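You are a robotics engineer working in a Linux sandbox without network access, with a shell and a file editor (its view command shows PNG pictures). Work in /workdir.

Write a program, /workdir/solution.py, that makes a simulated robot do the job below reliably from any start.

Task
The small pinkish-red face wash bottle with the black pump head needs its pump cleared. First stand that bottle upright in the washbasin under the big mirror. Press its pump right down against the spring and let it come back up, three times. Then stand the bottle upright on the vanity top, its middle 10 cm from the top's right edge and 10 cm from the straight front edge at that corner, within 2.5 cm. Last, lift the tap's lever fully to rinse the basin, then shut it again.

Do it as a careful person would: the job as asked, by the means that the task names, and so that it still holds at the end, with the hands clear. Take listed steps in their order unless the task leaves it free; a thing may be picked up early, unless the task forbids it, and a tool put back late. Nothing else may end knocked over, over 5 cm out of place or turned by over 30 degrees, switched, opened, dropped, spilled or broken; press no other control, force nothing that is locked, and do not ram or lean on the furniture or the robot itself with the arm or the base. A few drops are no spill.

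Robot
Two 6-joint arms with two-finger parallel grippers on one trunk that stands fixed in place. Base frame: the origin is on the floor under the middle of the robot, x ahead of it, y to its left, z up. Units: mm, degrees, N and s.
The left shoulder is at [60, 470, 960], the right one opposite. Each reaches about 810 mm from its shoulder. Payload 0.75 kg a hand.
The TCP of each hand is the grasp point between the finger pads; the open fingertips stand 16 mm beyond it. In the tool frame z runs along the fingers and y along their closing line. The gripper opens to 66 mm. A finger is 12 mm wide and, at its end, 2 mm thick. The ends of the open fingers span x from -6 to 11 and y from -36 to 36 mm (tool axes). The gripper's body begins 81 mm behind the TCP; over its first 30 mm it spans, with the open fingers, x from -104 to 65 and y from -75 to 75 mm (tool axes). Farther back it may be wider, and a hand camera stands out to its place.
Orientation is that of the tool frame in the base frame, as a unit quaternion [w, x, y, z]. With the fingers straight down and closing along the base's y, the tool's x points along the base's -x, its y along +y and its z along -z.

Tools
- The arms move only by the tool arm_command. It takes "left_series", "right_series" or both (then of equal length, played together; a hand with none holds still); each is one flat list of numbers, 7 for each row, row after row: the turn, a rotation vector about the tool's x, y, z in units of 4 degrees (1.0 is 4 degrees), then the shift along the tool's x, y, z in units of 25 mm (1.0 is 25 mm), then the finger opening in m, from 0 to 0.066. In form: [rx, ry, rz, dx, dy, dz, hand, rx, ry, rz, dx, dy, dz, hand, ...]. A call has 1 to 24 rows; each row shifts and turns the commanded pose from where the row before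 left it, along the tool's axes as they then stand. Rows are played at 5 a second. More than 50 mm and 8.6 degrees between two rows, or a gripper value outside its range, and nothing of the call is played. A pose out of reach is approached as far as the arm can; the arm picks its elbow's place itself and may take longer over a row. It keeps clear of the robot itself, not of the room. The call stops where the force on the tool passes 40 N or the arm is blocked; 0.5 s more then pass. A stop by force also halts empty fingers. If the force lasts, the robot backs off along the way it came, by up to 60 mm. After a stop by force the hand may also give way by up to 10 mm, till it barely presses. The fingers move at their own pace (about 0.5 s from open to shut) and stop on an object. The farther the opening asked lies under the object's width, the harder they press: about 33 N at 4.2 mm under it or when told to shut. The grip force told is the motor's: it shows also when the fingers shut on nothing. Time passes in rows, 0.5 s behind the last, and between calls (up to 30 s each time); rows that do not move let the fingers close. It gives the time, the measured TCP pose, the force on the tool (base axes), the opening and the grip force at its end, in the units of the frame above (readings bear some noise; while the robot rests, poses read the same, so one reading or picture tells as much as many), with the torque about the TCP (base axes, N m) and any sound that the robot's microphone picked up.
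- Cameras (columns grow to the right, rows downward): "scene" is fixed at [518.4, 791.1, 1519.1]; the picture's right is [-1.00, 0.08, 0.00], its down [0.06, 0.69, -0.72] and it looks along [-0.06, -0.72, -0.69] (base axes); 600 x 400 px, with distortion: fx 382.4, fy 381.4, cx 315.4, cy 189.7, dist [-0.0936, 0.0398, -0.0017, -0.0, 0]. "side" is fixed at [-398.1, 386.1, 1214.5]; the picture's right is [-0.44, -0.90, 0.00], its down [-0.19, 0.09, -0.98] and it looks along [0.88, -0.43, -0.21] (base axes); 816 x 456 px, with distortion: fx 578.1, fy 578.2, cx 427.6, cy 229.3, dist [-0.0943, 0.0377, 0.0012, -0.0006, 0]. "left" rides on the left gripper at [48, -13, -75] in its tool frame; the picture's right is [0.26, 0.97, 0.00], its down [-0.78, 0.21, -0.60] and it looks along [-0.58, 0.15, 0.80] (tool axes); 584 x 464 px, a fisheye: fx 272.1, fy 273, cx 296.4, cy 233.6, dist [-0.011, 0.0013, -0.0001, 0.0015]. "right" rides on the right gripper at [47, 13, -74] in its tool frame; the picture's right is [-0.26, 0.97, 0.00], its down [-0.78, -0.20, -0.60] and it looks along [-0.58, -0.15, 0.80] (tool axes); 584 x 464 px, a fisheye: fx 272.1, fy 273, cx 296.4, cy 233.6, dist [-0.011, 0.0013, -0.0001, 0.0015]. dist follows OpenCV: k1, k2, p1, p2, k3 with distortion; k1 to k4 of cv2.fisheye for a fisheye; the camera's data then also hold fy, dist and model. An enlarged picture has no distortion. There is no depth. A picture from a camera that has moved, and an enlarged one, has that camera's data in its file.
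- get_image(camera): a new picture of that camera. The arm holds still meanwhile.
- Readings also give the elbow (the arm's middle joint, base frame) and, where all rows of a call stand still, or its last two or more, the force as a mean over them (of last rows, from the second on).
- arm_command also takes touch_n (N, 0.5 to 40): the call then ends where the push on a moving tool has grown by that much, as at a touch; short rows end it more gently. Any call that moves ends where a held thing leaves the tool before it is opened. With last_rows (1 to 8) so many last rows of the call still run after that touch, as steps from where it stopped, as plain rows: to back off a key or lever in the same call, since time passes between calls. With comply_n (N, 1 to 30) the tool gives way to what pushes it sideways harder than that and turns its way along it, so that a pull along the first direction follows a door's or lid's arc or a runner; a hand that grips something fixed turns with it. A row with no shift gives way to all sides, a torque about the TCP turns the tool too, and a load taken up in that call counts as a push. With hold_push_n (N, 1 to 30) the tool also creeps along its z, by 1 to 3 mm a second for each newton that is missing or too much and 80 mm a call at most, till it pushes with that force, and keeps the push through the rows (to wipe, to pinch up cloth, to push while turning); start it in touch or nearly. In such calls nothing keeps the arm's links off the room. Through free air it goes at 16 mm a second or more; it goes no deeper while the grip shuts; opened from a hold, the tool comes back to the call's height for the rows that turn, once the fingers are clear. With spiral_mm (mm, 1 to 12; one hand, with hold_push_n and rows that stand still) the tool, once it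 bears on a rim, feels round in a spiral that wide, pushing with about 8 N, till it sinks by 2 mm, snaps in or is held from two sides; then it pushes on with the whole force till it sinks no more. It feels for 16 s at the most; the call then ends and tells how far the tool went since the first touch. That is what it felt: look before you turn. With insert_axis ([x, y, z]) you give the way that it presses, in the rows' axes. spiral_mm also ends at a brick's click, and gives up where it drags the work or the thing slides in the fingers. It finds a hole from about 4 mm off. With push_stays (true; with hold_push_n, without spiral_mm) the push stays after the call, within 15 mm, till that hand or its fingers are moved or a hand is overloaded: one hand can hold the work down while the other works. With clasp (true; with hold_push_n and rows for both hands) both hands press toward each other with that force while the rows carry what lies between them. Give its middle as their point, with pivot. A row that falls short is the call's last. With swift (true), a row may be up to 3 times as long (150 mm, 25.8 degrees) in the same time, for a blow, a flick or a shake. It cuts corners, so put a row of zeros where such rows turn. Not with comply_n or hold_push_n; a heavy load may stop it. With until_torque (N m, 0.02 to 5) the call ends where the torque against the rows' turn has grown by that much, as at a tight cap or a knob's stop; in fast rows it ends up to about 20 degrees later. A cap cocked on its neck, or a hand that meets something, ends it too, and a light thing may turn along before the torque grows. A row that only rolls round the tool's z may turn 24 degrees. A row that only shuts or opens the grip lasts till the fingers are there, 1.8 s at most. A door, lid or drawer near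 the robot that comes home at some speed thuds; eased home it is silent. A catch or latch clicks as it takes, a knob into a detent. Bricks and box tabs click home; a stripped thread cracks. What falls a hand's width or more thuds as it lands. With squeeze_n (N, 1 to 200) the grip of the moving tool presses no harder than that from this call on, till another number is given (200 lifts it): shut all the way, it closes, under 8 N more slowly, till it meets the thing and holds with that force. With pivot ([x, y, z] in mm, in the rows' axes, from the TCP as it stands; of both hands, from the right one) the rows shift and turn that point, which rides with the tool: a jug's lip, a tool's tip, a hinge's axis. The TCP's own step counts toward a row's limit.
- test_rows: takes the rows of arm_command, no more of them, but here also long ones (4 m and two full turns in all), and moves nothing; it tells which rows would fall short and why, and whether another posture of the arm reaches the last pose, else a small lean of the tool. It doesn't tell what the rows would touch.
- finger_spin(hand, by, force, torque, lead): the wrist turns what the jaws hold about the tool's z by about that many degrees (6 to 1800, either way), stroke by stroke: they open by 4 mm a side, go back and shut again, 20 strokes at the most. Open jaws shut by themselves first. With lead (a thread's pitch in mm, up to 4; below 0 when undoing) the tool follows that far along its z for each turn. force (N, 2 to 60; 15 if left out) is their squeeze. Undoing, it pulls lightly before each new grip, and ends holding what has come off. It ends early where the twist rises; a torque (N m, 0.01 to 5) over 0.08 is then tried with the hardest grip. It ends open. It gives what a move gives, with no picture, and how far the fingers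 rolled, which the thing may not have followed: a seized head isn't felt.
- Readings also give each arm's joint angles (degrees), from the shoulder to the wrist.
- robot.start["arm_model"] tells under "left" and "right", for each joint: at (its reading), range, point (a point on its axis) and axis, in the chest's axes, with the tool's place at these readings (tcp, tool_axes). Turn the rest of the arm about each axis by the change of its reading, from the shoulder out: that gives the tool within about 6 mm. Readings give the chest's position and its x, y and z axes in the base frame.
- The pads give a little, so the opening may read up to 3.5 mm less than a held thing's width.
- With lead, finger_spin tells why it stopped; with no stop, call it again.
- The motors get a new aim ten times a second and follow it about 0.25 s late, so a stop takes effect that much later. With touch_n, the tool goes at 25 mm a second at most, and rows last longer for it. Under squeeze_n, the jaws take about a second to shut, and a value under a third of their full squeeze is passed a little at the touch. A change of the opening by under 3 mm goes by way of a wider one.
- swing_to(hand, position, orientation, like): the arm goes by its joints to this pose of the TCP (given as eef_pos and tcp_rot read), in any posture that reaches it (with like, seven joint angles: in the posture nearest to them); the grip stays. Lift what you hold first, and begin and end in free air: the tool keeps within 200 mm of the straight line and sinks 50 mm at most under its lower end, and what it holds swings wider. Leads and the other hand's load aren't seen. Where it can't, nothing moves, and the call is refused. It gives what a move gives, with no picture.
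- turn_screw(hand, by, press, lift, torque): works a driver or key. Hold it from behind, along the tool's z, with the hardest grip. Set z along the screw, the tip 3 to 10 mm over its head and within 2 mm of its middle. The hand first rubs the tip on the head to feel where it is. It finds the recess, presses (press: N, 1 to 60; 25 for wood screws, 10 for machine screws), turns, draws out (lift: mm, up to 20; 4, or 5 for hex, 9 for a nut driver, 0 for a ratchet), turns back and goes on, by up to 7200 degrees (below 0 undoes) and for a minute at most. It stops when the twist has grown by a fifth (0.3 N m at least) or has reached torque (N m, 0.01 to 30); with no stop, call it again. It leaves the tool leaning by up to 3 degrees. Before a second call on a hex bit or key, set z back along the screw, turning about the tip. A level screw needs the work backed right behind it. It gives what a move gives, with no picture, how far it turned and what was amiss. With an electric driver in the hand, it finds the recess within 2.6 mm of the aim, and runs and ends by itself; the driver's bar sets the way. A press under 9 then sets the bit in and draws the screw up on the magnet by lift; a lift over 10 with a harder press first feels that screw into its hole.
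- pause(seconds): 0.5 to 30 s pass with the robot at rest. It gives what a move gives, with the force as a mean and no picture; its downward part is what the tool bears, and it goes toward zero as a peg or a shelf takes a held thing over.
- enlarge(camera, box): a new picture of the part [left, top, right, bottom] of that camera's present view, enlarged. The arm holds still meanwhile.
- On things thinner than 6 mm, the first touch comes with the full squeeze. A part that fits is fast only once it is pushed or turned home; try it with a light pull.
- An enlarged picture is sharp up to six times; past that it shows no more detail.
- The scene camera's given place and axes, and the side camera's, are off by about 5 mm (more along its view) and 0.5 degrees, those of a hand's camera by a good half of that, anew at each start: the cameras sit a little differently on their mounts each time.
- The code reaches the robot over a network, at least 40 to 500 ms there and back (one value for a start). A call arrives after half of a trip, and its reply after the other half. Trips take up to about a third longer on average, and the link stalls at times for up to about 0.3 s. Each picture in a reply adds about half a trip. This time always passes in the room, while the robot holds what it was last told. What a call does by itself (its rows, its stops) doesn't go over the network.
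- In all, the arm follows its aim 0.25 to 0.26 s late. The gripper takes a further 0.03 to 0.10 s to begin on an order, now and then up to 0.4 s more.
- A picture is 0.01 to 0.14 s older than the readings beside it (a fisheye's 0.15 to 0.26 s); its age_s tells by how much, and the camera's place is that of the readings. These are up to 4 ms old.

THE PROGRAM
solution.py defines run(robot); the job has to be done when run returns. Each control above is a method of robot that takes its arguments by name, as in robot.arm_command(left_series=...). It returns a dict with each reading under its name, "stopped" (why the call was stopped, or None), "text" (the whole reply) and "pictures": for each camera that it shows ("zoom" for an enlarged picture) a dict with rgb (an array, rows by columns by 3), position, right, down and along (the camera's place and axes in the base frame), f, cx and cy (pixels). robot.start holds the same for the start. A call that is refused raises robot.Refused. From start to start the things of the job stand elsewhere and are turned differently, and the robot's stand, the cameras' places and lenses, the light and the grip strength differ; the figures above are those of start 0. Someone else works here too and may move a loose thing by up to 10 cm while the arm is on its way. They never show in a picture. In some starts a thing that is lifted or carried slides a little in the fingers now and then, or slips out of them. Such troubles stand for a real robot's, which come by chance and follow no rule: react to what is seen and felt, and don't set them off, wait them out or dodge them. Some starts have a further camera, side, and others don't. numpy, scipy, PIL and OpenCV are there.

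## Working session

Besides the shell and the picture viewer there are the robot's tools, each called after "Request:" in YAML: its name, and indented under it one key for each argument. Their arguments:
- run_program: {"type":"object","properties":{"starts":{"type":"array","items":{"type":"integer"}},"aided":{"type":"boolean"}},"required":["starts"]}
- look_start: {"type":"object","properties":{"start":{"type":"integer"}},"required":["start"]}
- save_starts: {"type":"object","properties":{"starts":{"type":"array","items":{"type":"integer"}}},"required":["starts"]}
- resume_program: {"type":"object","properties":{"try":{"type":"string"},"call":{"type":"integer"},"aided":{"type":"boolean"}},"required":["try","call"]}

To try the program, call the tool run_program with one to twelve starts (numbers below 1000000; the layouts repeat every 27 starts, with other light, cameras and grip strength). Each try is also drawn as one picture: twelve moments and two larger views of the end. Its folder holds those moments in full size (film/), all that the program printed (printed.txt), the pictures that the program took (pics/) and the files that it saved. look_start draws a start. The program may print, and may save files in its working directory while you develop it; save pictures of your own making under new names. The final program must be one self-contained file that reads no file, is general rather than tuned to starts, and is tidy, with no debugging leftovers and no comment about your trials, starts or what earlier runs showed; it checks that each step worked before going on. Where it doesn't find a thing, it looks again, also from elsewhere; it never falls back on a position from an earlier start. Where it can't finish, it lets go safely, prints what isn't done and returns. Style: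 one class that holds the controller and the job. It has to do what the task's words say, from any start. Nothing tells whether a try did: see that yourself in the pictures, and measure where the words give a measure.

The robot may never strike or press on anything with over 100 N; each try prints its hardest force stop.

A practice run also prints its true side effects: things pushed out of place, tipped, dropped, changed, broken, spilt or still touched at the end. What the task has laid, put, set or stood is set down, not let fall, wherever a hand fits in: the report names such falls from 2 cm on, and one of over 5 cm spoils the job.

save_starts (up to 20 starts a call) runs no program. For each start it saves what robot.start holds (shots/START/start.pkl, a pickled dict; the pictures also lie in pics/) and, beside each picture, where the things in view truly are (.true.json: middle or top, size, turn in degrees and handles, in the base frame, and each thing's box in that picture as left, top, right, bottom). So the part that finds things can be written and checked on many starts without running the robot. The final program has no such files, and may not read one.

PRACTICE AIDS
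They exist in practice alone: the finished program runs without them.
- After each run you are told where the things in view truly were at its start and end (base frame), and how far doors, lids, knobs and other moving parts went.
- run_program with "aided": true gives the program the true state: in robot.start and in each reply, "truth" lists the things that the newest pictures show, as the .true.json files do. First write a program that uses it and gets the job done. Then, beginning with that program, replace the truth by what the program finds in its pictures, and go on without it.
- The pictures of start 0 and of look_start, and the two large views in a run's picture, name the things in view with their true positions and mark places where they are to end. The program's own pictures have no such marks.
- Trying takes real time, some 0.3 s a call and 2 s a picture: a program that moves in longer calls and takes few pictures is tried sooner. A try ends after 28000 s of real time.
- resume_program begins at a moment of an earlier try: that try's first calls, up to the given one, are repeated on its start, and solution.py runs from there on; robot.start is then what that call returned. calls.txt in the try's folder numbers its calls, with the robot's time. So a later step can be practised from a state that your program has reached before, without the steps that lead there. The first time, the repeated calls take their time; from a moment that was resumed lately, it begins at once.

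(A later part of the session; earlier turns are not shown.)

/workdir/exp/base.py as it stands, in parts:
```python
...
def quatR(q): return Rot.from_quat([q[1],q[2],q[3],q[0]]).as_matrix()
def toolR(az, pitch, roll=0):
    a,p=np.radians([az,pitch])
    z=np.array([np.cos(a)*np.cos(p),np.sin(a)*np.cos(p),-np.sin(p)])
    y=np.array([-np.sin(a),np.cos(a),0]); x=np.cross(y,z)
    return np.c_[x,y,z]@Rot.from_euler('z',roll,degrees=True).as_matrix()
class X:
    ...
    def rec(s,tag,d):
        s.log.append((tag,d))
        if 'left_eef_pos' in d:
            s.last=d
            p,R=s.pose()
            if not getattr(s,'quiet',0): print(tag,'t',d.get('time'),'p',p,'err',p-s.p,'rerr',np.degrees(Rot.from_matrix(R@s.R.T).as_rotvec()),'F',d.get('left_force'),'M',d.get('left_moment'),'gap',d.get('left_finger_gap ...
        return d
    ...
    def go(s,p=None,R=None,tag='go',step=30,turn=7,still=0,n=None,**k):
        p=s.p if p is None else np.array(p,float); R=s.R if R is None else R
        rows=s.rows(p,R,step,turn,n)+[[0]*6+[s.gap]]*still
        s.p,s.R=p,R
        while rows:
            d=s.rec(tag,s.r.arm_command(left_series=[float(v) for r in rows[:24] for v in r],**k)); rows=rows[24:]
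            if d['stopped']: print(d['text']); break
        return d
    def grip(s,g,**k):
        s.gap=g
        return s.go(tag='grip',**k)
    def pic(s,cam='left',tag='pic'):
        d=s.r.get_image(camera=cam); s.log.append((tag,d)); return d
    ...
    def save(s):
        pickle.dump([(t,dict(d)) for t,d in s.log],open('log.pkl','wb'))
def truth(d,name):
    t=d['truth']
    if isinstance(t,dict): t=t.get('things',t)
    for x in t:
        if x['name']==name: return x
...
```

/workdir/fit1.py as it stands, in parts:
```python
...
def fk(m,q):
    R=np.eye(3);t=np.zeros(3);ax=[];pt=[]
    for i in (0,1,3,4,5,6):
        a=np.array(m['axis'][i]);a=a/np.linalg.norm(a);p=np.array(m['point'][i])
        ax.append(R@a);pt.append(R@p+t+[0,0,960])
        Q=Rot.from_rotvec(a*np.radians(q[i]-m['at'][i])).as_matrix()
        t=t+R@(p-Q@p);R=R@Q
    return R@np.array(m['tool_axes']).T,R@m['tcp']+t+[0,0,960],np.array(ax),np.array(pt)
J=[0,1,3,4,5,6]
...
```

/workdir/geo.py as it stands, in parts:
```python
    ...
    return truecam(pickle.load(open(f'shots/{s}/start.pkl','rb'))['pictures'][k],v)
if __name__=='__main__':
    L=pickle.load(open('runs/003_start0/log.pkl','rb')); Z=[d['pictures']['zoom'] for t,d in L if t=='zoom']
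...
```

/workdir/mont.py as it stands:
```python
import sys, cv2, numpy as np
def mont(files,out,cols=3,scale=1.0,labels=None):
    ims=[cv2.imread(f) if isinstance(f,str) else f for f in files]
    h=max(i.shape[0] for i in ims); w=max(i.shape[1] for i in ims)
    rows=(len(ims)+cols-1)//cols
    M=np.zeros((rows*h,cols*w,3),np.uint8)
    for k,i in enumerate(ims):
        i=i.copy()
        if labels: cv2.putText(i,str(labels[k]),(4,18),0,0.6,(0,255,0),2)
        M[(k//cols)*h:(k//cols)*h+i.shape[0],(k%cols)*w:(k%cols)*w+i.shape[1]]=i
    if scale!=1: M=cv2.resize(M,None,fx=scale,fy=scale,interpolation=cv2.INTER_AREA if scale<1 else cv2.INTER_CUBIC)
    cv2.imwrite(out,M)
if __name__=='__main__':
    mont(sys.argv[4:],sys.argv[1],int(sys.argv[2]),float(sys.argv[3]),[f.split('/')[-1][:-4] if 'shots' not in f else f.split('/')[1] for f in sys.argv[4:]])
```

View /workdir/v/a.png

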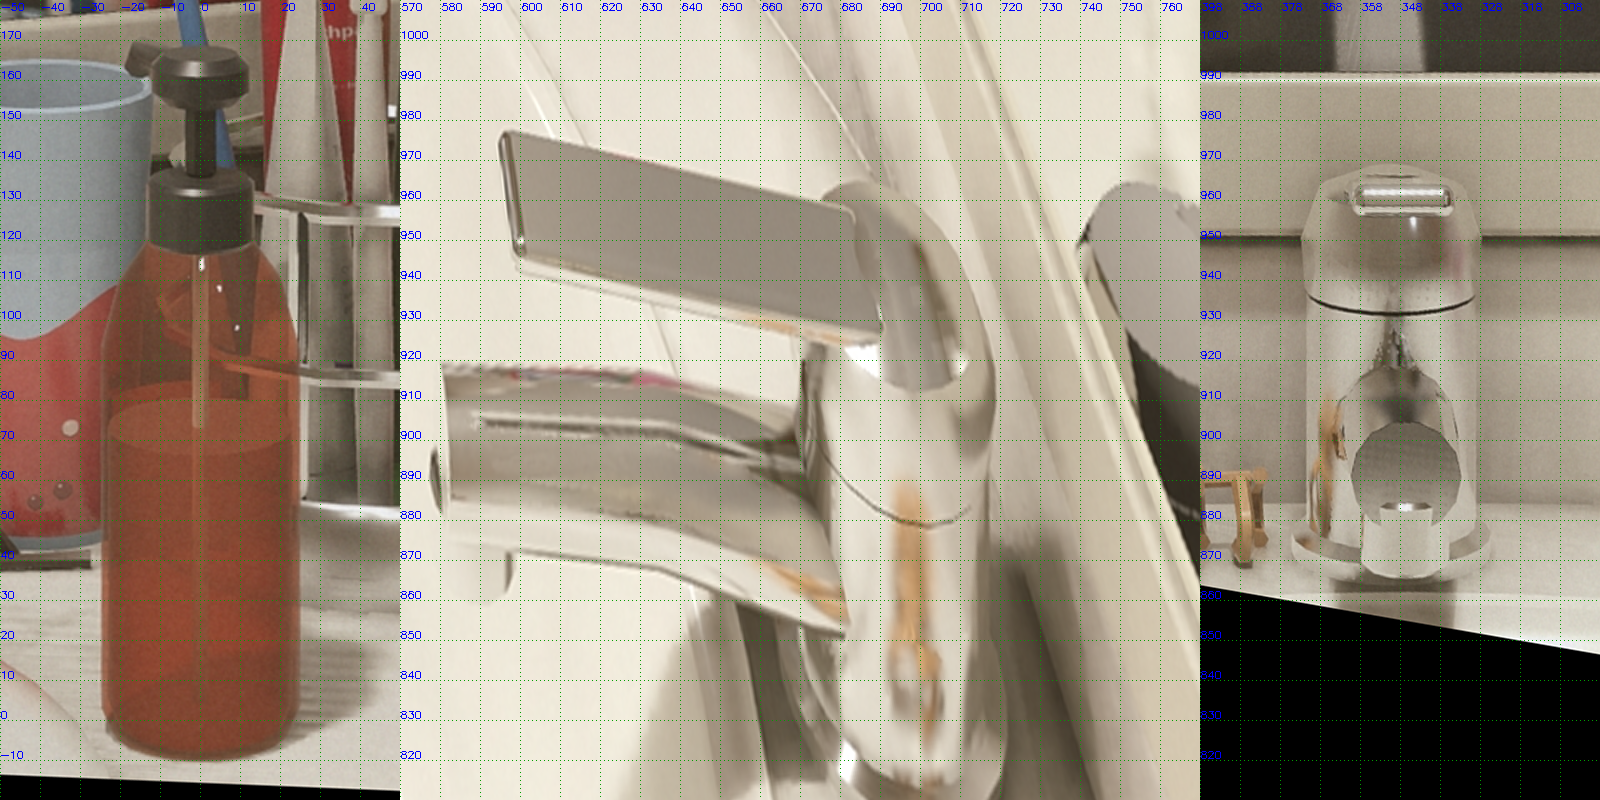

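View /workdir/v/b.png

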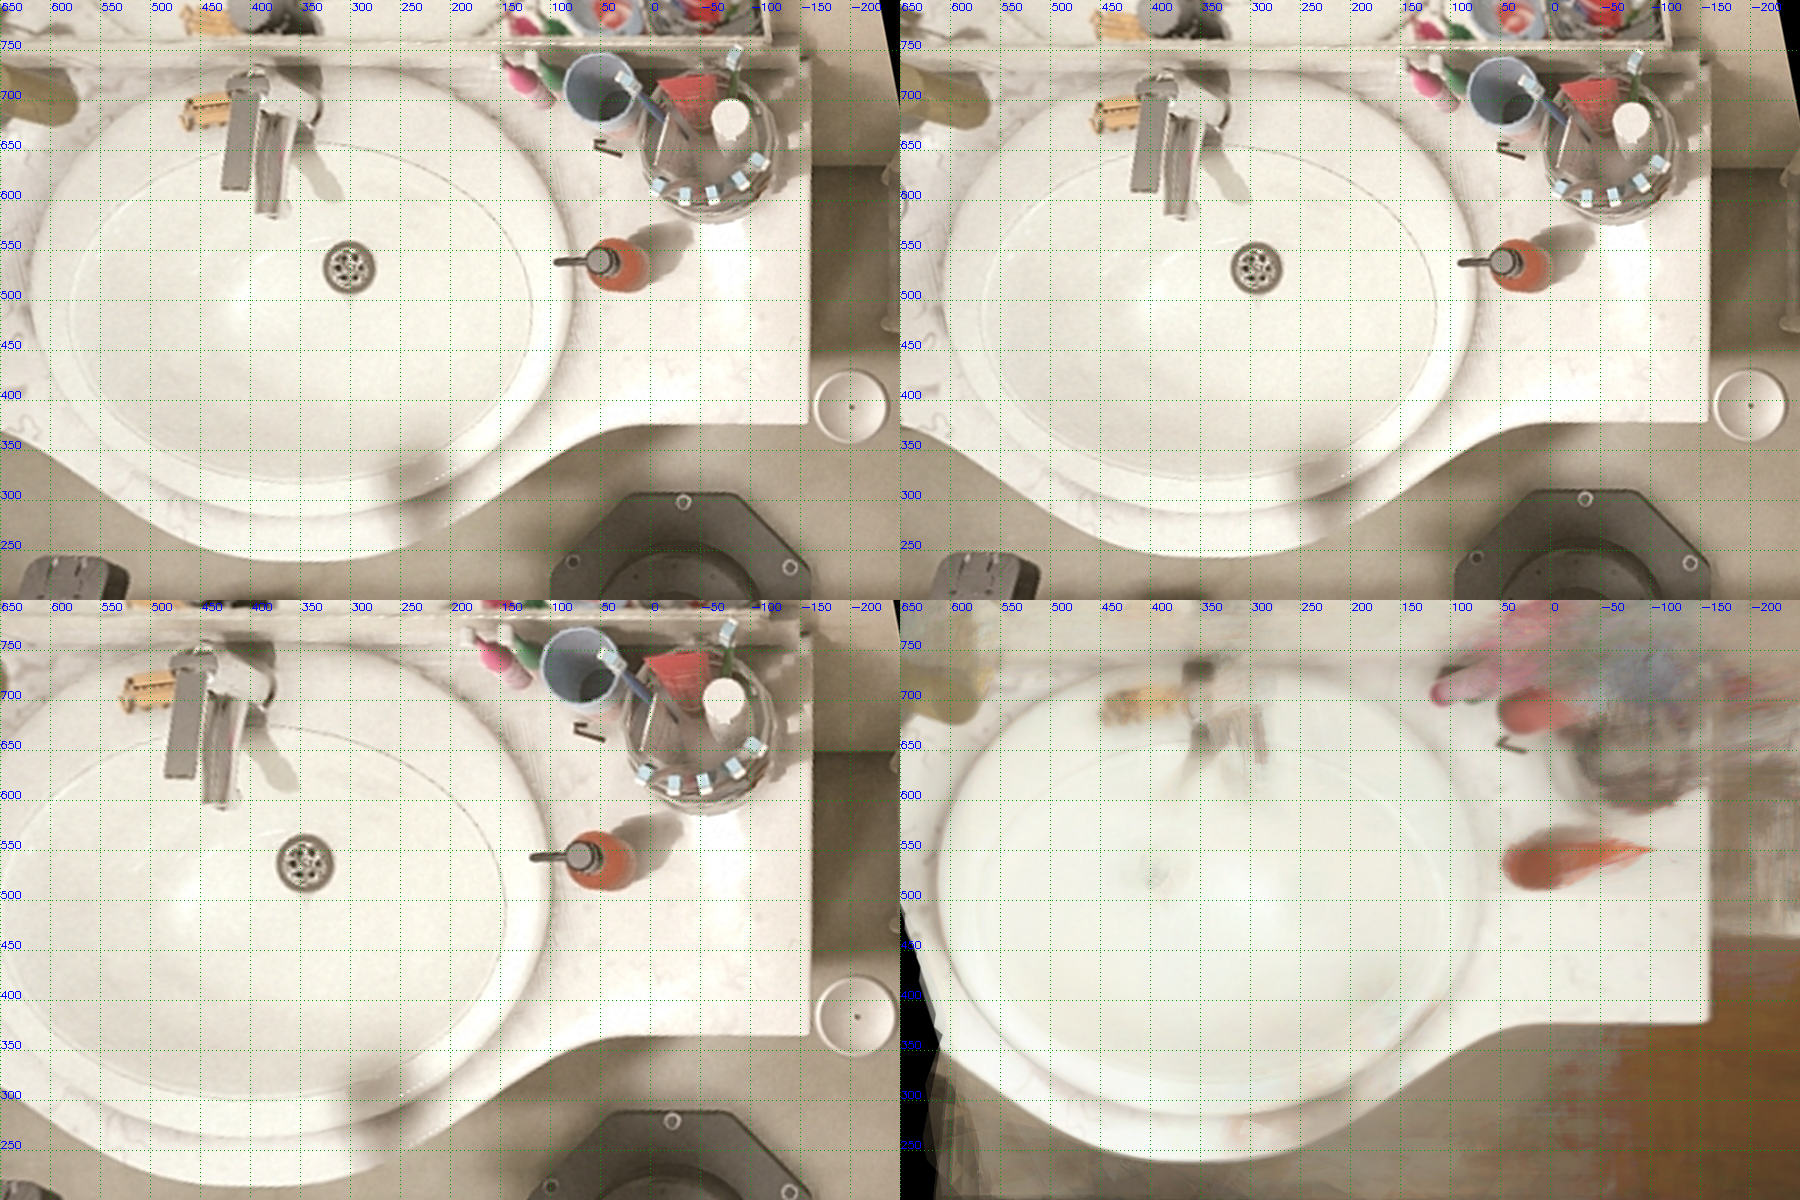

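```bash
cd /workdir; cat > exp/e3.py <<'E'
def run(robot):
    x=X(robot)
    def tr(tag):
        d=x.pic(tag='pic'); x.pic('scene')
        b=truth(x.log[-1][1],'face wash bottle'); p=truth(x.log[-1][1],'face wash bottle pump'); l=truth(x.log[-1][1],'washbasin tap lever')
        print('   T',tag,b and (b['centre'],b['tilt']),p and (p['now'],p['handles']),l and l['now']); return p
    try:
        B=np.array([530,38,908.]); R=toolR(-50,32); z=R[:,2]; h=np.r_[z[:2],0]/np.hypot(*z[:2])
        x.go(B-z*130+[0,0,60],R); x.go(B-h*70,still=1); tr('pre')
        for i in range(5): x.go(x.p+[0,0,2],tag='up2')
        x.go(B-h*70,step=10)
        x.go(B,step=10); tr('at')
        x.grip(0.0); tr('gripped')
        x.go(B+[0,0,45],step=10,still=2); tr('lifted')
        R=toolR(-60,32)
        x.go([488,345,953],R); tr('over')
        x.go([488,345,825],step=15,still=2); tr('low')
        for i in range(8): x.go(x.p-[0,0,5],tag='down',still=2)
        tr('down')
        x.go(x.p+[0,0,8]); x.grip(0.066); p=tr('open')
        z=R[:,2]; x.go(x.p-z*90,step=15); tr('back')
        x.go([450,400,1000],toolR(-60,60)); tr('back2')
        x.grip(0.0); H=np.array(p['handles'][0])
        x.go(H+[0,0,50],toolR(-60,90),still=1); tr('above')
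        x.go(H+[0,0,22],step=8,still=1); tr('near')
        for i in range(10):
            x.go(x.p-[0,0,4],tag='press',still=2)
            if x.last['stopped']: break
            if i%2: tr('pressed')
        x.go(H+[0,0,50],step=8); tr('up')
        x.go([450,380,1050],toolR(-20,60)); x.grip(0.05)
        x.go([570,348,1020],toolR(0,55)); tr('tap')
        x.go([618,348,958],step=10); tr('tap2')
        x.grip(0.0); tr('tapg')
        pv=np.array([704,348,922.]); r=x.p-pv
        for a in list(range(4,41,4))+list(range(28,-13,-4)):
            x.go(pv+Rot.from_euler('y',a,degrees=True).apply(r),tag=f'a{a}',still=1)
            l=truth(x.pic('scene'),'washbasin tap lever'); print('   L',l['now'])
            if x.last['stopped']: break
        x.go(pv+r); x.grip(0.05); x.go([570,348,1020]); tr('end')
    finally: x.save()
E
sed -i "s/,'M',d.get('left_moment')//; s/,'q',d.get('left_joint angles'),'stop',d.get('stopped'),list(d.get('pictures',{})))/,d.get('stopped') or '',list(d.get('pictures',{})) or '')/; s/'t',d.get('time'),'p',p,'err',p-s.p,'rerr',np.degrees(Rot.from_matrix(R@s.R.T).as_rotvec()),'F',d.get('left_force')/p,'e',p-s.p,'F',d.get('left_mean force') or d.get('left_force')/" exp/base.py; cat exp/base.py exp/e3.py > solution.py
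```

```text
(no output)
```

Request:
run_program:
  starts: [0]
  aided: true

```text
start 0: the program ran to its end; ended at 122 s after 107 calls; force stops 1, the hardest at 40 N; side effects: none; picture: runs/005_start0/film.png
truly, at the start (base frame, mm): face wash bottle middle [530.0, 38.0, 898.0], turned 95.0 degrees; washbasin top [488.0, 345.0, 722.0], turned -90.0 degrees; face wash bottle pump middle [537.0, 39.0, 992.0], slid to -0.0 (shut 0.0, open 13.0); vanity right top top [500.0, -50.0, 830.0], turned -90.0 degrees; washbasin tap lever middle [677.0, 348.0, 937.0], turned to -0.0 degrees (shut 0.0, open 28.0); deodorant can cap middle [524.0, -498.0, 961.0], turned -80.0 degrees; sun spray bottle cap middle [518.0, -588.0, 946.0], turned -90.0 degrees; lotion bottle pump middle [567.0, -376.0, 993.0], slid to -0.0 (shut 0.0, open 13.0); deodorant can cap middle [518.0, -412.0, 856.0], turned -90.0 degrees; deodorant can middle [524.0, -498.0, 863.0], turned -80.0 degrees; hairspray can cap middle [622.0, -500.0, 951.0], turned -90.0 degrees; sun spray bottle middle [518.0, -588.0, 856.0], turned -90.0 degrees; lotion bottle pump middle [666.0, -368.0, 1033.0], slid to -0.0 (shut 0.0, open 13.0); dry shampoo can cap middle [678.0, -555.0, 991.0], turned -90.0 degrees; lotion bottle middle [574.0, -378.0, 866.0], turned -105.0 degrees; deodorant can middle [518.0, -412.0, 811.0], turned -90.0 degrees
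truly, at the end (base frame, mm): face wash bottle middle [494.0, 340.0, 790.0], turned 86.0 degrees; washbasin top [488.0, 345.0, 722.0], turned -90.0 degrees; face wash bottle pump middle [500.0, 339.0, 884.0], slid to -0.0 (shut 0.0, open 13.0); vanity right top top [500.0, -50.0, 830.0], turned -90.0 degrees; washbasin tap lever middle [677.0, 348.0, 937.0], turned to 0.0 degrees (shut 0.0, open 28.0); hair claw jaw middle [678.0, 417.0, 856.0], turned to -0.0 degrees (shut 0.0, open 50.0); hair claw middle [696.0, 419.0, 858.0], turned -82.0 degrees; hand lotion bottle pump middle [695.0, 602.0, 1029.0], slid to -0.0 (shut 0.0, open 13.0); deodorant can cap middle [524.0, -498.0, 961.0], turned -80.0 degrees; hand lotion bottle middle [697.0, 595.0, 917.0], turned -165.0 degrees; battery toothbrush middle [706.0, 107.0, 919.0], turned -90.0 degrees; sun spray bottle cap middle [518.0, -588.0, 946.0], turned -90.0 degrees; lotion bottle pump middle [567.0, -376.0, 993.0], slid to -0.0 (shut 0.0, open 13.0); battery toothbrush middle [708.0, 77.0, 919.0], turned -90.0 degrees; micellar water bottle middle [695.0, 660.0, 920.0], turned -115.0 degrees; hair grip middle [656.0, 41.0, 836.0], turned -105.0 degrees
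truly, parts that move: face wash bottle pump slides from 0 (shut) to 13 (open) mm: -0 at the start, -0 to 13 on the way, -0 at the end; washbasin tap lever turns from 0 (shut) to 28 (open) degrees: -0 at the start, -0 to 28 on the way, 0 at the end; lotion bottle pump slides from 0 (shut) to 13 (open) mm: -0 at the start, -0 to -0 on the way, -0 at the end; mouth rinse bottle flip lid turns from 0 (shut) to 150 (open) degrees: -0 at the start, -0 to -0 on the way, -0 at the end; hair claw jaw turns from 0 (shut) to 50 (open) degrees: -0 at the start, -0 to -0 on the way, -0 at the end; hand lotion bottle pump slides from 0 (shut) to 13 (open) mm: -0 at the start, -0 to -0 on the way, -0 at the end; micellar water bottle pump slides from 0 (shut) to 13 (open) mm: -0 at the start, -0 to -0 on the way, -0 at the end
0.0], 0) (-0.0, [[494.0, 340.0, 890.0]]) -0.0
go [612.8 346.8 956.4] e [-5.2 -1.2 -1.6] F [-18.0, 4.0, -2.0] gap 50.3 0.0  
   T tap2 ([494.0, 340.0, 790.0], 0) (-0.0, [[494.0, 340.0, 890.0]]) -0.0
grip [613.9 346.  956.6] e [-4.1 -2.  -1.4] F [-15.13, 3.02, -0.09] gap 23.7 32.9  
   T tapg ([494.0, 340.0, 790.0], 0) (-0.0, [[494.0, 340.0, 890.0]]) 0.1
a4 [614.6 345.7 958.7] e [-6.1 -2.3 -5.2] F [-24.4, 6.3, -5.8] gap 23.7 32.9  
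   L 1.5
a8 [617.6 346.1 965. ] e [-6.2 -1.9 -4.6] F [-25.2, 5.4, -3.9] gap 23.7 33.2  
   L 6.2
a12 [621.  345.8 971.1] e [-6.4 -2.2 -4. ] F [-25.5, 5.6, -4.8] gap 23.7 33.5  
   L 10.8
a16 [624.8 345.8 976.9] e [-6.5 -2.2 -3.4] F [-24.8, 6.1, -5.6] gap 23.7 33.4  
   L 15.5
a20 [629.3 346.3 982.2] e [-6.2 -1.7 -3. ] F [-24.9, 5.3, -5.1] gap 23.7 32.4  
   L 20.1
a24 [635.4 346.2 988.4] e [-4.7 -1.8 -1.5] F [-26.2, 5.6, -4.6] gap 23.3 33.4  
   L 26.1
a28 [638.2 346.2 990.7] e [-6.8 -1.8 -3.5] F [-34.7, 8.1, -5.2] gap 23.3 32.8  
   L 28.0
a32 [638.2 346.2 990.7] e [-11.9  -1.8  -7.4] F [12.6, -2.9, 10.4] gap 23.3 33.3 stopped in row 2 (left hand): the force on the tool passed its limit at 40 N (the readings are from after the stop); the commanded pose is now the measured one 
time: 114.3
left_eef_pos: [638.2, 346.2, 990.7]
left_tcp_rot: [0.281, -0.001, 0.96, -0.001]
left_force: [12.6, -2.9, 10.4]
left_moment: [-0.04, 0.41, 0.04]
left_finger_gap: 23.3
left_grip_force: 33.3
left_joint angles: [14.7, 27.0, 0.0, 70.9, -10.1, 50.8, 18.9]
left_elbow: [243.0, 422.0, 1200.1]
right_eef_pos: [300.3, -469.8, 1157.8]
right_tcp_rot: [-0.005, 0.001, 1.0, 0.001]
right_force: [0.4, -0.7, -0.2]
right_moment: [0.0, -0.01, 0.02]
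right_finger_gap: 65.9
right_grip_force: 0.0
right_joint angles: [0.0, -19.1, 0.0, 90.7, 0.1, 109.1, 0.1]
right_elbow: [18.0, -470.0, 1263.0]
left joints allow a turn about the tool's z of: [190.0, -150.0]
chest position: [-0.2, -0.0, 960.1]
chest axes: [[1.0, 0.0, 0.0004], [0.0, 1.0, 0.0], [-0.0004, 0.0, 1.0]]
stops so far: 1, the hardest at 40 N
stopped in row 2 (left hand): the force on the tool passed its limit at 40 N (the readings are from after the stop); the commanded pose is now the measured one
   L 28.0
go [611.  345.8 951.4] e [-7.  -2.2 -6.6] F [29.5, -7.7, 3.2] gap 22.6 33.0  
grip [611.1 345.9 951.4] e [-6.9 -2.1 -6.6] F [2.24, -1.27, 0.82] gap 50.3 0.1  
go [ 562.2  347.4 1006.3] e [ -7.8  -0.6 -13.7] F [18.8, -5.7, 1.7] gap 50.3 0.0  
   T end ([494.0, 340.0, 790.0], 0) (-0.0, [[494.0, 340.0, 890.0]]) 0.0
```

```bash
cd /workdir; head -62 runs/005_start0/printed.txt | cut -c1-130 | sed 's/\.0,/,/g; s/\.0\]/]/g'; cat > show.py <<'E'
import sys,pickle,numpy as np
from mont import mont
L=pickle.load(open(sys.argv[1]+'/log.pkl','rb')); cam=sys.argv[2]
ims=[d['pictures'][cam]['rgb'][:,:,::-1] for t,d in L[1:] if cam in d.get('pictures',{})]
idx=eval(sys.argv[3]) if len(sys.argv)>3 else range(len(ims))
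mont([ims[i] for i in idx],'v/a.png',int(sys.argv[4]) if len(sys.argv)>4 else 4,float(sys.argv[5]) if len(sys.argv)>5 else 0.75,list(idx))
E
python3 show.py runs/005_start0 left [0,1,3,4,7,8,9,10,11,15,18,20]
```

```text
go [ 456.9  120.9 1044.3] e [-2.2 -1.6  7.4] F [1.9, -1.2, 5.7] gap 65.9 0.1  
go [483.7  93.9 909.8] e [-1.3  2.3  1.8] F [-9.8, 10.1, 5.9] gap 65.9 0.1  
   T pre ([530, 38, 898], 0) (-0, [[530, 38, 998]]) -0.0
up2 [483.5  93.1 909.7] e [-1.5  1.5 -0.3] F [-9.7, 8.5, 2.5] gap 65.9 0.0  
up2 [483.3  92.8 909.7] e [-1.7  1.2 -2.3] F [-7.3, 5.9, 1.1] gap 65.9 0.0  
up2 [483.1  92.6 909.7] e [-1.9  1.  -4.3] F [-4.9, 4.8, -0.2] gap 65.9 0.0  
up2 [482.6  92.3 909.6] e [-2.4  0.7 -6.4] F [-2.2, 2.7, -2.2] gap 65.9 0.0  
up2 [482.4  92.7 908.7] e [-2.6  1.1 -9.3] F [-4.1, 4.2, -3] gap 65.9 0.1  
go [484.8  91.7 912.3] e [-0.2  0.1  4.3] F [-0.5, -2, 5.3] gap 65.9 0.1  
go [528.7  40.7 908.5] e [-1.3  2.7  0.5] F [-9.9, 11.1, 6.8] gap 65.9 0.1  
   T at ([530, 38, 898], 0) (-0, [[530, 38, 998]]) -0.0
grip [529.1  38.9 908.9] e [-0.9  0.9  0.9] F [-9.09, 8.93, 6.05] gap 48.8 33.0  
   T gripped ([533, 39, 899], 0) (-0, [[533, 39, 998]]) -0.0
go [527.4  40.7 920.9] e [ -2.6   2.7 -32.1] F [-1.34, -0.9, -9.23] gap 48.8 33.0  
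   T lifted ([531, 42, 911], 2) (-0, [[533, 41, 1010]]) -0.0
go [487.6 343.6 941.6] e [ -0.4  -1.4 -11.4] F [15.4, -0.7, -8] gap 48.8 32.9  
   T over ([490, 343, 934], 3) (-0, [[491, 348, 1033]]) -0.0
go [486.5 344.7 826.5] e [-1.5 -0.3  1.5] F [-3.33, 0.34, 4.1] gap 48.8 33.3  
   T low ([490, 344, 819], 3) (-0, [[489, 348, 919]]) -0.0
down [486.2 344.7 821.6] e [-1.8 -0.3  1.6] F [-4.13, 0.71, 4.84] gap 48.8 33.1  
down [485.3 344.5 816. ] e [-2.7 -0.5  1. ] F [-7.23, 0.26, 5.11] gap 48.8 33.0  
down [484.9 344.7 810.8] e [-3.1 -0.3  0.8] F [-7.29, -0.31, 5.23] gap 48.8 33.2  
down [484.4 344.5 804.6] e [-3.6 -0.5 -0.4] F [-10.68, -0.27, 5.94] gap 48.8 33.0  
down [484.3 344.2 799.9] e [-3.7 -0.8 -0.1] F [-11.55, -0.15, 6.05] gap 48.8 33.4  
down [485.6 343.2 798.1] e [-2.4 -1.8  3.1] F [-11.72, 0.6, 10.02] gap 48.8 33.1  
down [487.2 341.5 797.4] e [-0.8 -3.5  7.4] F [-14.06, -0.55, 15.36] gap 48.8 32.6  
down [489.1 341.  797.3] e [ 1.1 -4.  12.3] F [-15.36, 1.3, 20.29] gap 48.8 33.2  
   T down ([493, 340, 791], 0) (-0, [[494, 340, 890]]) -0.0
go [489.3 341.  797.5] e [ 1.3 -4.   4.5] F [0.1, -1, 4.7] gap 48.8 32.6  
grip [489.2 340.9 797.6] e [ 1.2 -4.1  4.6] F [-1.44, 0.29, -0.38] gap 65.9 0.0  
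   T open ([493, 340, 790], 0) (-0, [[493, 340, 890]]) -0.0
go [449.7 407.8 832.3] e [-0.1 -3.3 -8.4] F [11.7, 1.5, -11] gap 65.9 0.0  
   T back ([493, 340, 790], 0) (-0, [[493, 340, 890]]) -0.0
go [447.3 400.6 986.4] e [ -2.7   0.6 -13.6] F [-0.7, 0.3, -9] gap 65.9 0.1  
   T back2 ([493, 340, 790], 0) (-0, [[493, 340, 890]]) -0.0
grip [447.6 400.2 988.7] e [ -2.4   0.2 -11.3] F [0.27, -0.21, -7.02] gap 0.0 25.9  
go [489.4 340.3 940.5] e [-3.6  0.3  0.5] F [-18.1, 5.2, -3.9] gap 0.0 26.2  
   T above ([493, 340, 790], 0) (-0, [[493, 340, 890]]) -0.0
go [493.2 339.1 916.7] e [ 0.2 -0.9  4.7] F [3.8, -1.2, 6.8] gap 0.0 25.5  
   T near ([493, 340, 790], 0) (-0, [[493, 340, 890]]) -0.0
press [493.2 338.9 912.7] e [ 0.2 -1.1  4.7] F [4.16, -0.65, 6.16] gap 0.0 25.9  
press [493.4 338.8 908.3] e [ 0.4 -1.2  4.3] F [3.77, -0.48, 6.4] gap 0.0 25.9  
   T pressed ([493, 340, 790], 0) (-0, [[493, 340, 890]]) -0.0
press [494.  338.3 905.5] e [ 1.  -1.7  5.5] F [3.77, -0.38, 7.17] gap 0.0 25.5  
press [494.  338.4 903.4] e [ 1.  -1.6  7.4] F [3.64, -0.3, 8.28] gap 0.0 25.2  
   T pressed ([493, 340, 790], 0) (2.9, [[493, 340, 887]]) -0.0
press [494.  338.4 900.7] e [ 1.  -1.6  8.7] F [3.92, -0.88, 10.27] gap 0.0 26.2  
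press [494.1 338.3 898.6] e [ 1.1 -1.7 10.6] F [3.57, -0.55, 12.09] gap 0.0 26.3  
   T pressed ([493, 340, 790], 0) (7.5, [[493, 340, 882]]) -0.0
press [495.2 338.  896.2] e [ 2.2 -2.  12.2] F [2.64, -0.73, 13.87] gap 0.0 25.7  
press [496.3 337.7 894.7] e [ 3.3 -2.3 14.7] F [3.56, -1.02, 15.61] gap 0.0 26.0  
   T pressed ([494, 340, 791], 1) (11.9, [[495, 339, 878]]) -0.0
press [497.2 337.7 893.3] e [ 4.2 -2.3 17.3] F [5.47, -0.94, 20.58] gap 0.0 25.4  
press [499.3 337.1 893.6] e [ 6.3 -2.9 21.6] F [7.55, -1.29, 26.11] gap 0.0 25.5  
   T pressed ([496, 339, 791], 2) (13, [[498, 339, 878]]) -0.0
go [488.7 340.2 923.7] e [ -4.3   0.2 -16.3] F [-1.6, 0.8, -9.5] gap 0.0 25.3  
   T up ([494, 340, 790], 0) (-0, [[494, 340, 890]]) -0.0
go [ 450.8  379.2 1044. ] e [ 0.8 -0.8 -6. ] F [14.9, -3.8, 5.2] gap 0.0 25.5  
grip [ 449.8  379.4 1043.5] e [-0.2 -0.6 -6.5] F [14.25, -3.84, 4.64] gap 50.3 0.0  
go [ 565.5  348.3 1017.8] e [-4.5  0.3 -2.2] F [-14.6, 6.3, -5.3] gap 50.3 0.0  
   T tap ([494, 340, 790], 0) (-0, [[494, 340, 890]]) -0.0
go [612.8 346.8 956.4] e [-5.2 -1.2 -1.6] F [-18, 4, -2] gap 50.3 0.0  
```

View /workdir/v/a.png

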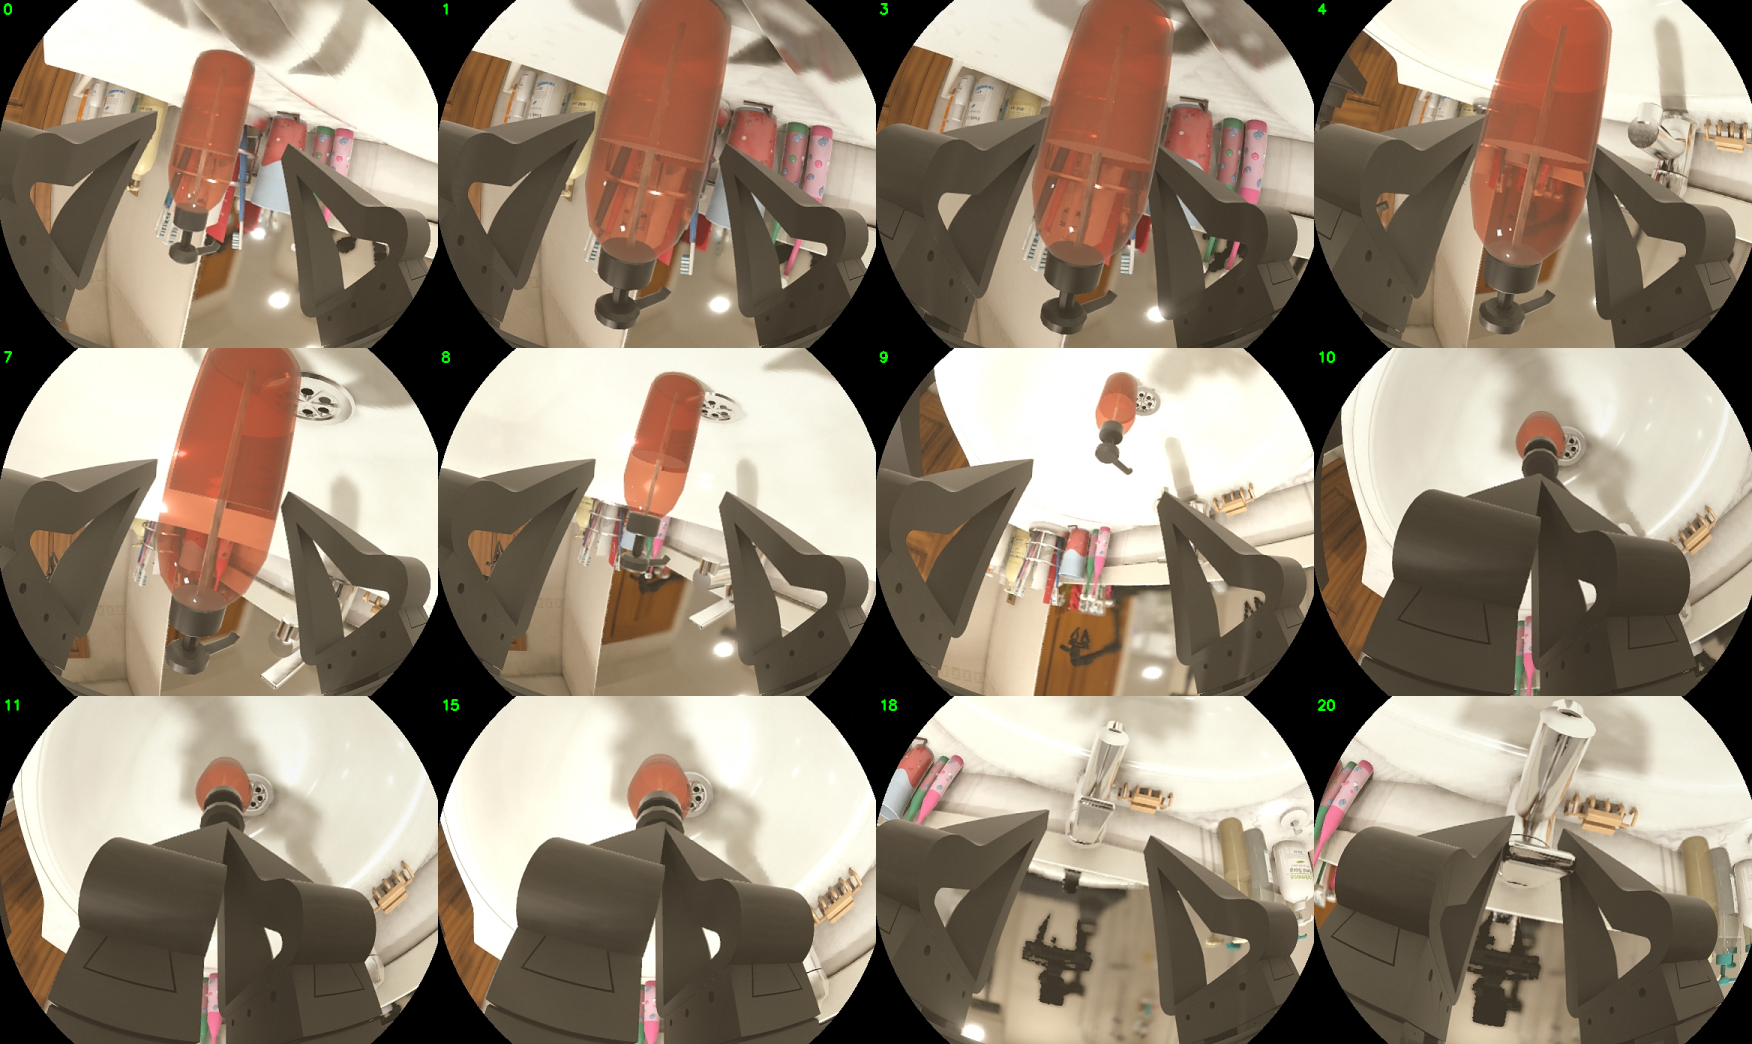

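```bash
cd /workdir; cat > fric.py <<'E'
import sys,io,contextlib; sys.path.insert(0,'exp')
from base import *
J=[0,1,3,4,5,6]
def fk(m,q):
    R=np.eye(3);t=np.zeros(3);ax=[];pt=[]
    for k,i in enumerate(J):
        a=np.array(m['axis'][i]);a=a/np.linalg.norm(a);p=np.array(m['point'][i])
        ax.append(R@a);pt.append(R@p+t+[0,0,960])
        Q=Rot.from_rotvec(a*np.radians(q[k]-m['at'][i])).as_matrix()
        t=t+R@(p-Q@p);R=R@Q
    p=R@m['tcp']+t+[0,0,960];ax=np.array(ax)
    return R@np.array(m['tool_axes']).T,p,np.vstack([np.cross(ax,p-np.array(pt)).T,ax.T])
def ik(m,q,p,R):
    q=np.array(q,float)
    for _ in range(10):
        R0,p0,Jm=fk(m,q); q+=np.degrees(np.linalg.solve(Jm,np.r_[p-p0,Rot.from_matrix(R@R0.T).as_rotvec()]))
    return q
def replay(run):
    L=pickle.load(open(run+'/log.pkl','rb')); it=iter(L[1:])
    class F:
        start=L[0][1]
        def __getattr__(s,n): return lambda **k: next(it)[1]
    g={}; exec(open(run+'/solution.py').read(),g); out=[]
    old=g['X'].rec
    def rec(s,tag,d): out.append((tag,s.p.copy(),s.R.copy(),d)); return old(s,tag,d)
    g['X'].rec=rec; g['X'].save=lambda s:0
    with contextlib.redirect_stdout(io.StringIO()): g['run'](F())
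    return L[0][1],out
if __name__=='__main__':
  import matplotlib
E
sed -i '$d' fric.py; cat >> fric.py <<'E'
  np.set_printoptions(precision=2,formatter={'float':lambda v:f'{v:6.2f}'})
  for run,n in (('runs/005_start0',25),('runs/004_start9',9)):
    st,out=replay(run); m=st['arm_model']['left']; prev=np.array(st['left_joint angles'])[J]
    for tag,p,R,d in out[:n]:
        q=np.array(d['left_joint angles'])[J]; qm=ik(m,q,np.array(d['left_eef_pos']),quatR(d['left_tcp_rot'])); qc=ik(m,q,p,R)
        tau=fk(m,q)[2].T@np.r_[np.array(d.get('left_mean force') or d['left_force'])/1000,d['left_moment']]
        print(f'{tag:5}',''.join('+' if v>.15 else '-' if v<-.15 else '.' for v in qm-prev),qc-qm,-tau); prev=qm
E
python3 fric.py
```

```text
go    -+++-- [-0.2  0.6  0.6  1.8 -1.  -1.6] [-0.1  2.6  2.8 -0.2  0.5  0. ]
go    ++++-- [ 0.   0.6 -0.3  2.2  0.6 -2.5] [ 0.8  2.4 -2.1  0.2  0.6  0.1]
up2   ...-+. [ 0.   0.3 -0.3  1.3  0.2 -1.6] [ 0.1  0.7 -3.   0.1  0.5 -0.1]
up2   ...-.+ [ 0.   0.  -0.3  1.1  0.1 -1.5] [-0.2  0.2 -2.3  0.1  0.2 -0. ]
up2   ...-.+ [ 0.  -0.2 -0.3  0.8 -0.1 -1. ] [ 0.1 -0.4 -2.   0.1  0.2 -0.1]
up2   ...-.+ [ 0.  -0.4 -0.4  0.7 -0.3 -0.9] [ 0.1 -1.3 -1.7  0.1  0.2 -0. ]
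up2   ...--+ [ 0.  -0.7 -0.4  1.  -0.3 -1.2] [ 0.1 -1.8 -2.8  0.2  0.4 -0. ]
go    ...++- [ 0.   0.5 -0.   1.   0.1 -1.1] [-0.9  2.8  2.1 -0.  -0.6  0.1]
go    ++---+ [ 0.2  0.5 -0.7 -0.6 -0.4  0.3] [ 0.7  3.5 -1.1  0.  -0.4 -0.1]
grip  +.---+ [-0.1  0.3 -0.3  0.9  0.4 -1.1] [ 0.   3.2 -0.9 -0.  -0.5 -0.1]
go    .---++ [ 0.  -2.5 -0.5  1.5 -0.1 -1.6] [-0.7 -5.7 -3.8  0.2 -0.8 -0.1]
go    --+++- [-0.1 -1.7  0.  -0.4 -0.3 -0.2] [ 2.  -3.   2.3 -0.8  2.8 -0.1]
go    -+++-- [ 0.1  0.2 -0.2  0.2 -0.4 -0.7] [-0.3  1.2 -0.3  0.2 -0.6  0.1]
down  .+.+.- [ 0.   0.4 -0.4  0.1 -0.2 -0.6] [-0.2  1.4 -0.6  0.3 -0.6  0. ]
down  .+.+.- [ 0.   0.4 -0.4  0.3 -0.1 -0.9] [-0.8  1.  -1.7  0.7 -0.7  0. ]
down  .+.+.- [ 0.1  0.4 -0.5  0.3 -0.2 -0.8] [-1.   1.  -1.7  0.7 -0.8  0. ]
down  .+.++- [ 0.   0.2 -0.5  0.2 -0.2 -0.7] [-1.4  0.7 -2.9  1.2 -1.   0. ]
down  .+.+.- [-0.   0.2 -0.6  0.2 -0.2 -0.8] [-1.4  0.5 -3.3  1.3 -1.  -0. ]
down  .+-++- [-0.1  0.5 -0.5 -0.1 -0.5 -0.8] [-1.2  2.1 -2.6  1.1 -1.4 -0. ]
down  .+-++- [-0.2  0.9 -0.3  0.1 -0.9 -0.9] [-2.   4.  -2.3  1.1 -2.5  0. ]
down  .+-++- [-0.2  1.4 -0.4 -0.3 -1.2 -0.9] [-1.4  5.9 -1.8  0.9 -3.  -0. ]
go    ...--. [-0.3  0.   0.  -1.  -1.2  0.4] [-0.4  2.3  1.3 -0.4 -1.3  0.1]
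grip  ...-+. [-0.2 -0.   0.1 -0.8 -1.4  0.3] [-0.1 -0.3 -0.5  0.1 -0.1 -0. ]
go    --+-++ [-0.4 -1.8  0.4 -0.7 -0.2  0.2] [ 1.6 -2.4  2.5 -1.   2.7 -0. ]
go    +---++ [ 0.5 -1.2 -1.3 -1.2  0.4  0.9] [ 0.2 -3.2 -2.9  0.8 -0.  -0. ]
go    -++--- [ 0.3  0.5 -0.  -0.6 -0.5  0.2] [-0.2 -0.3 -3.2 -0.1 -2.7 -0.1]
go    --++-- [ 0.1 -1.7  0.2 -0.5 -0.3  0.3] [-0.   0.4  5.4 -0.2  3.5 -0. ]
go    -+++-- [-0.1  0.6  0.1 -0.5 -0.4  0.3] [-0.1  3.   2.5 -0.4  0.1  0.1]
go    -+++-- [ 0.   0.3  0.1 -0.4 -0.5  0.1] [-0.4  2.6  1.  -0.2 -0.3  0.1]
go    +---++ [ 0.3  0.4 -0.5 -0.8  0.2  0.6] [ 0.7 -0.8 -3.6  0.  -2.4 -0. ]
go    +-+--+ [ 0.1 -1.5  0.3 -0.5 -0.2 -0.1] [-1.3 -0.8  3.7  0.3  2.2  0.1]
go    +++--+ [ 0.1  0.5  0.4 -1.5  0.6  0.8] [ 0.9  3.4  2.7  0.3 -0.3 -0.1]
go    ++-++- [ 0.2  0.5 -0.4 -0.4  0.2  0.1] [ 1.8 -1.4 -5.6 -0.3 -4.   0. ]
go    --+++- [-0.  -1.7 -0.9 -0.3  0.6  0.2] [-0.5 -3.4 -1.7 -0.1  0.4 -0. ]
```

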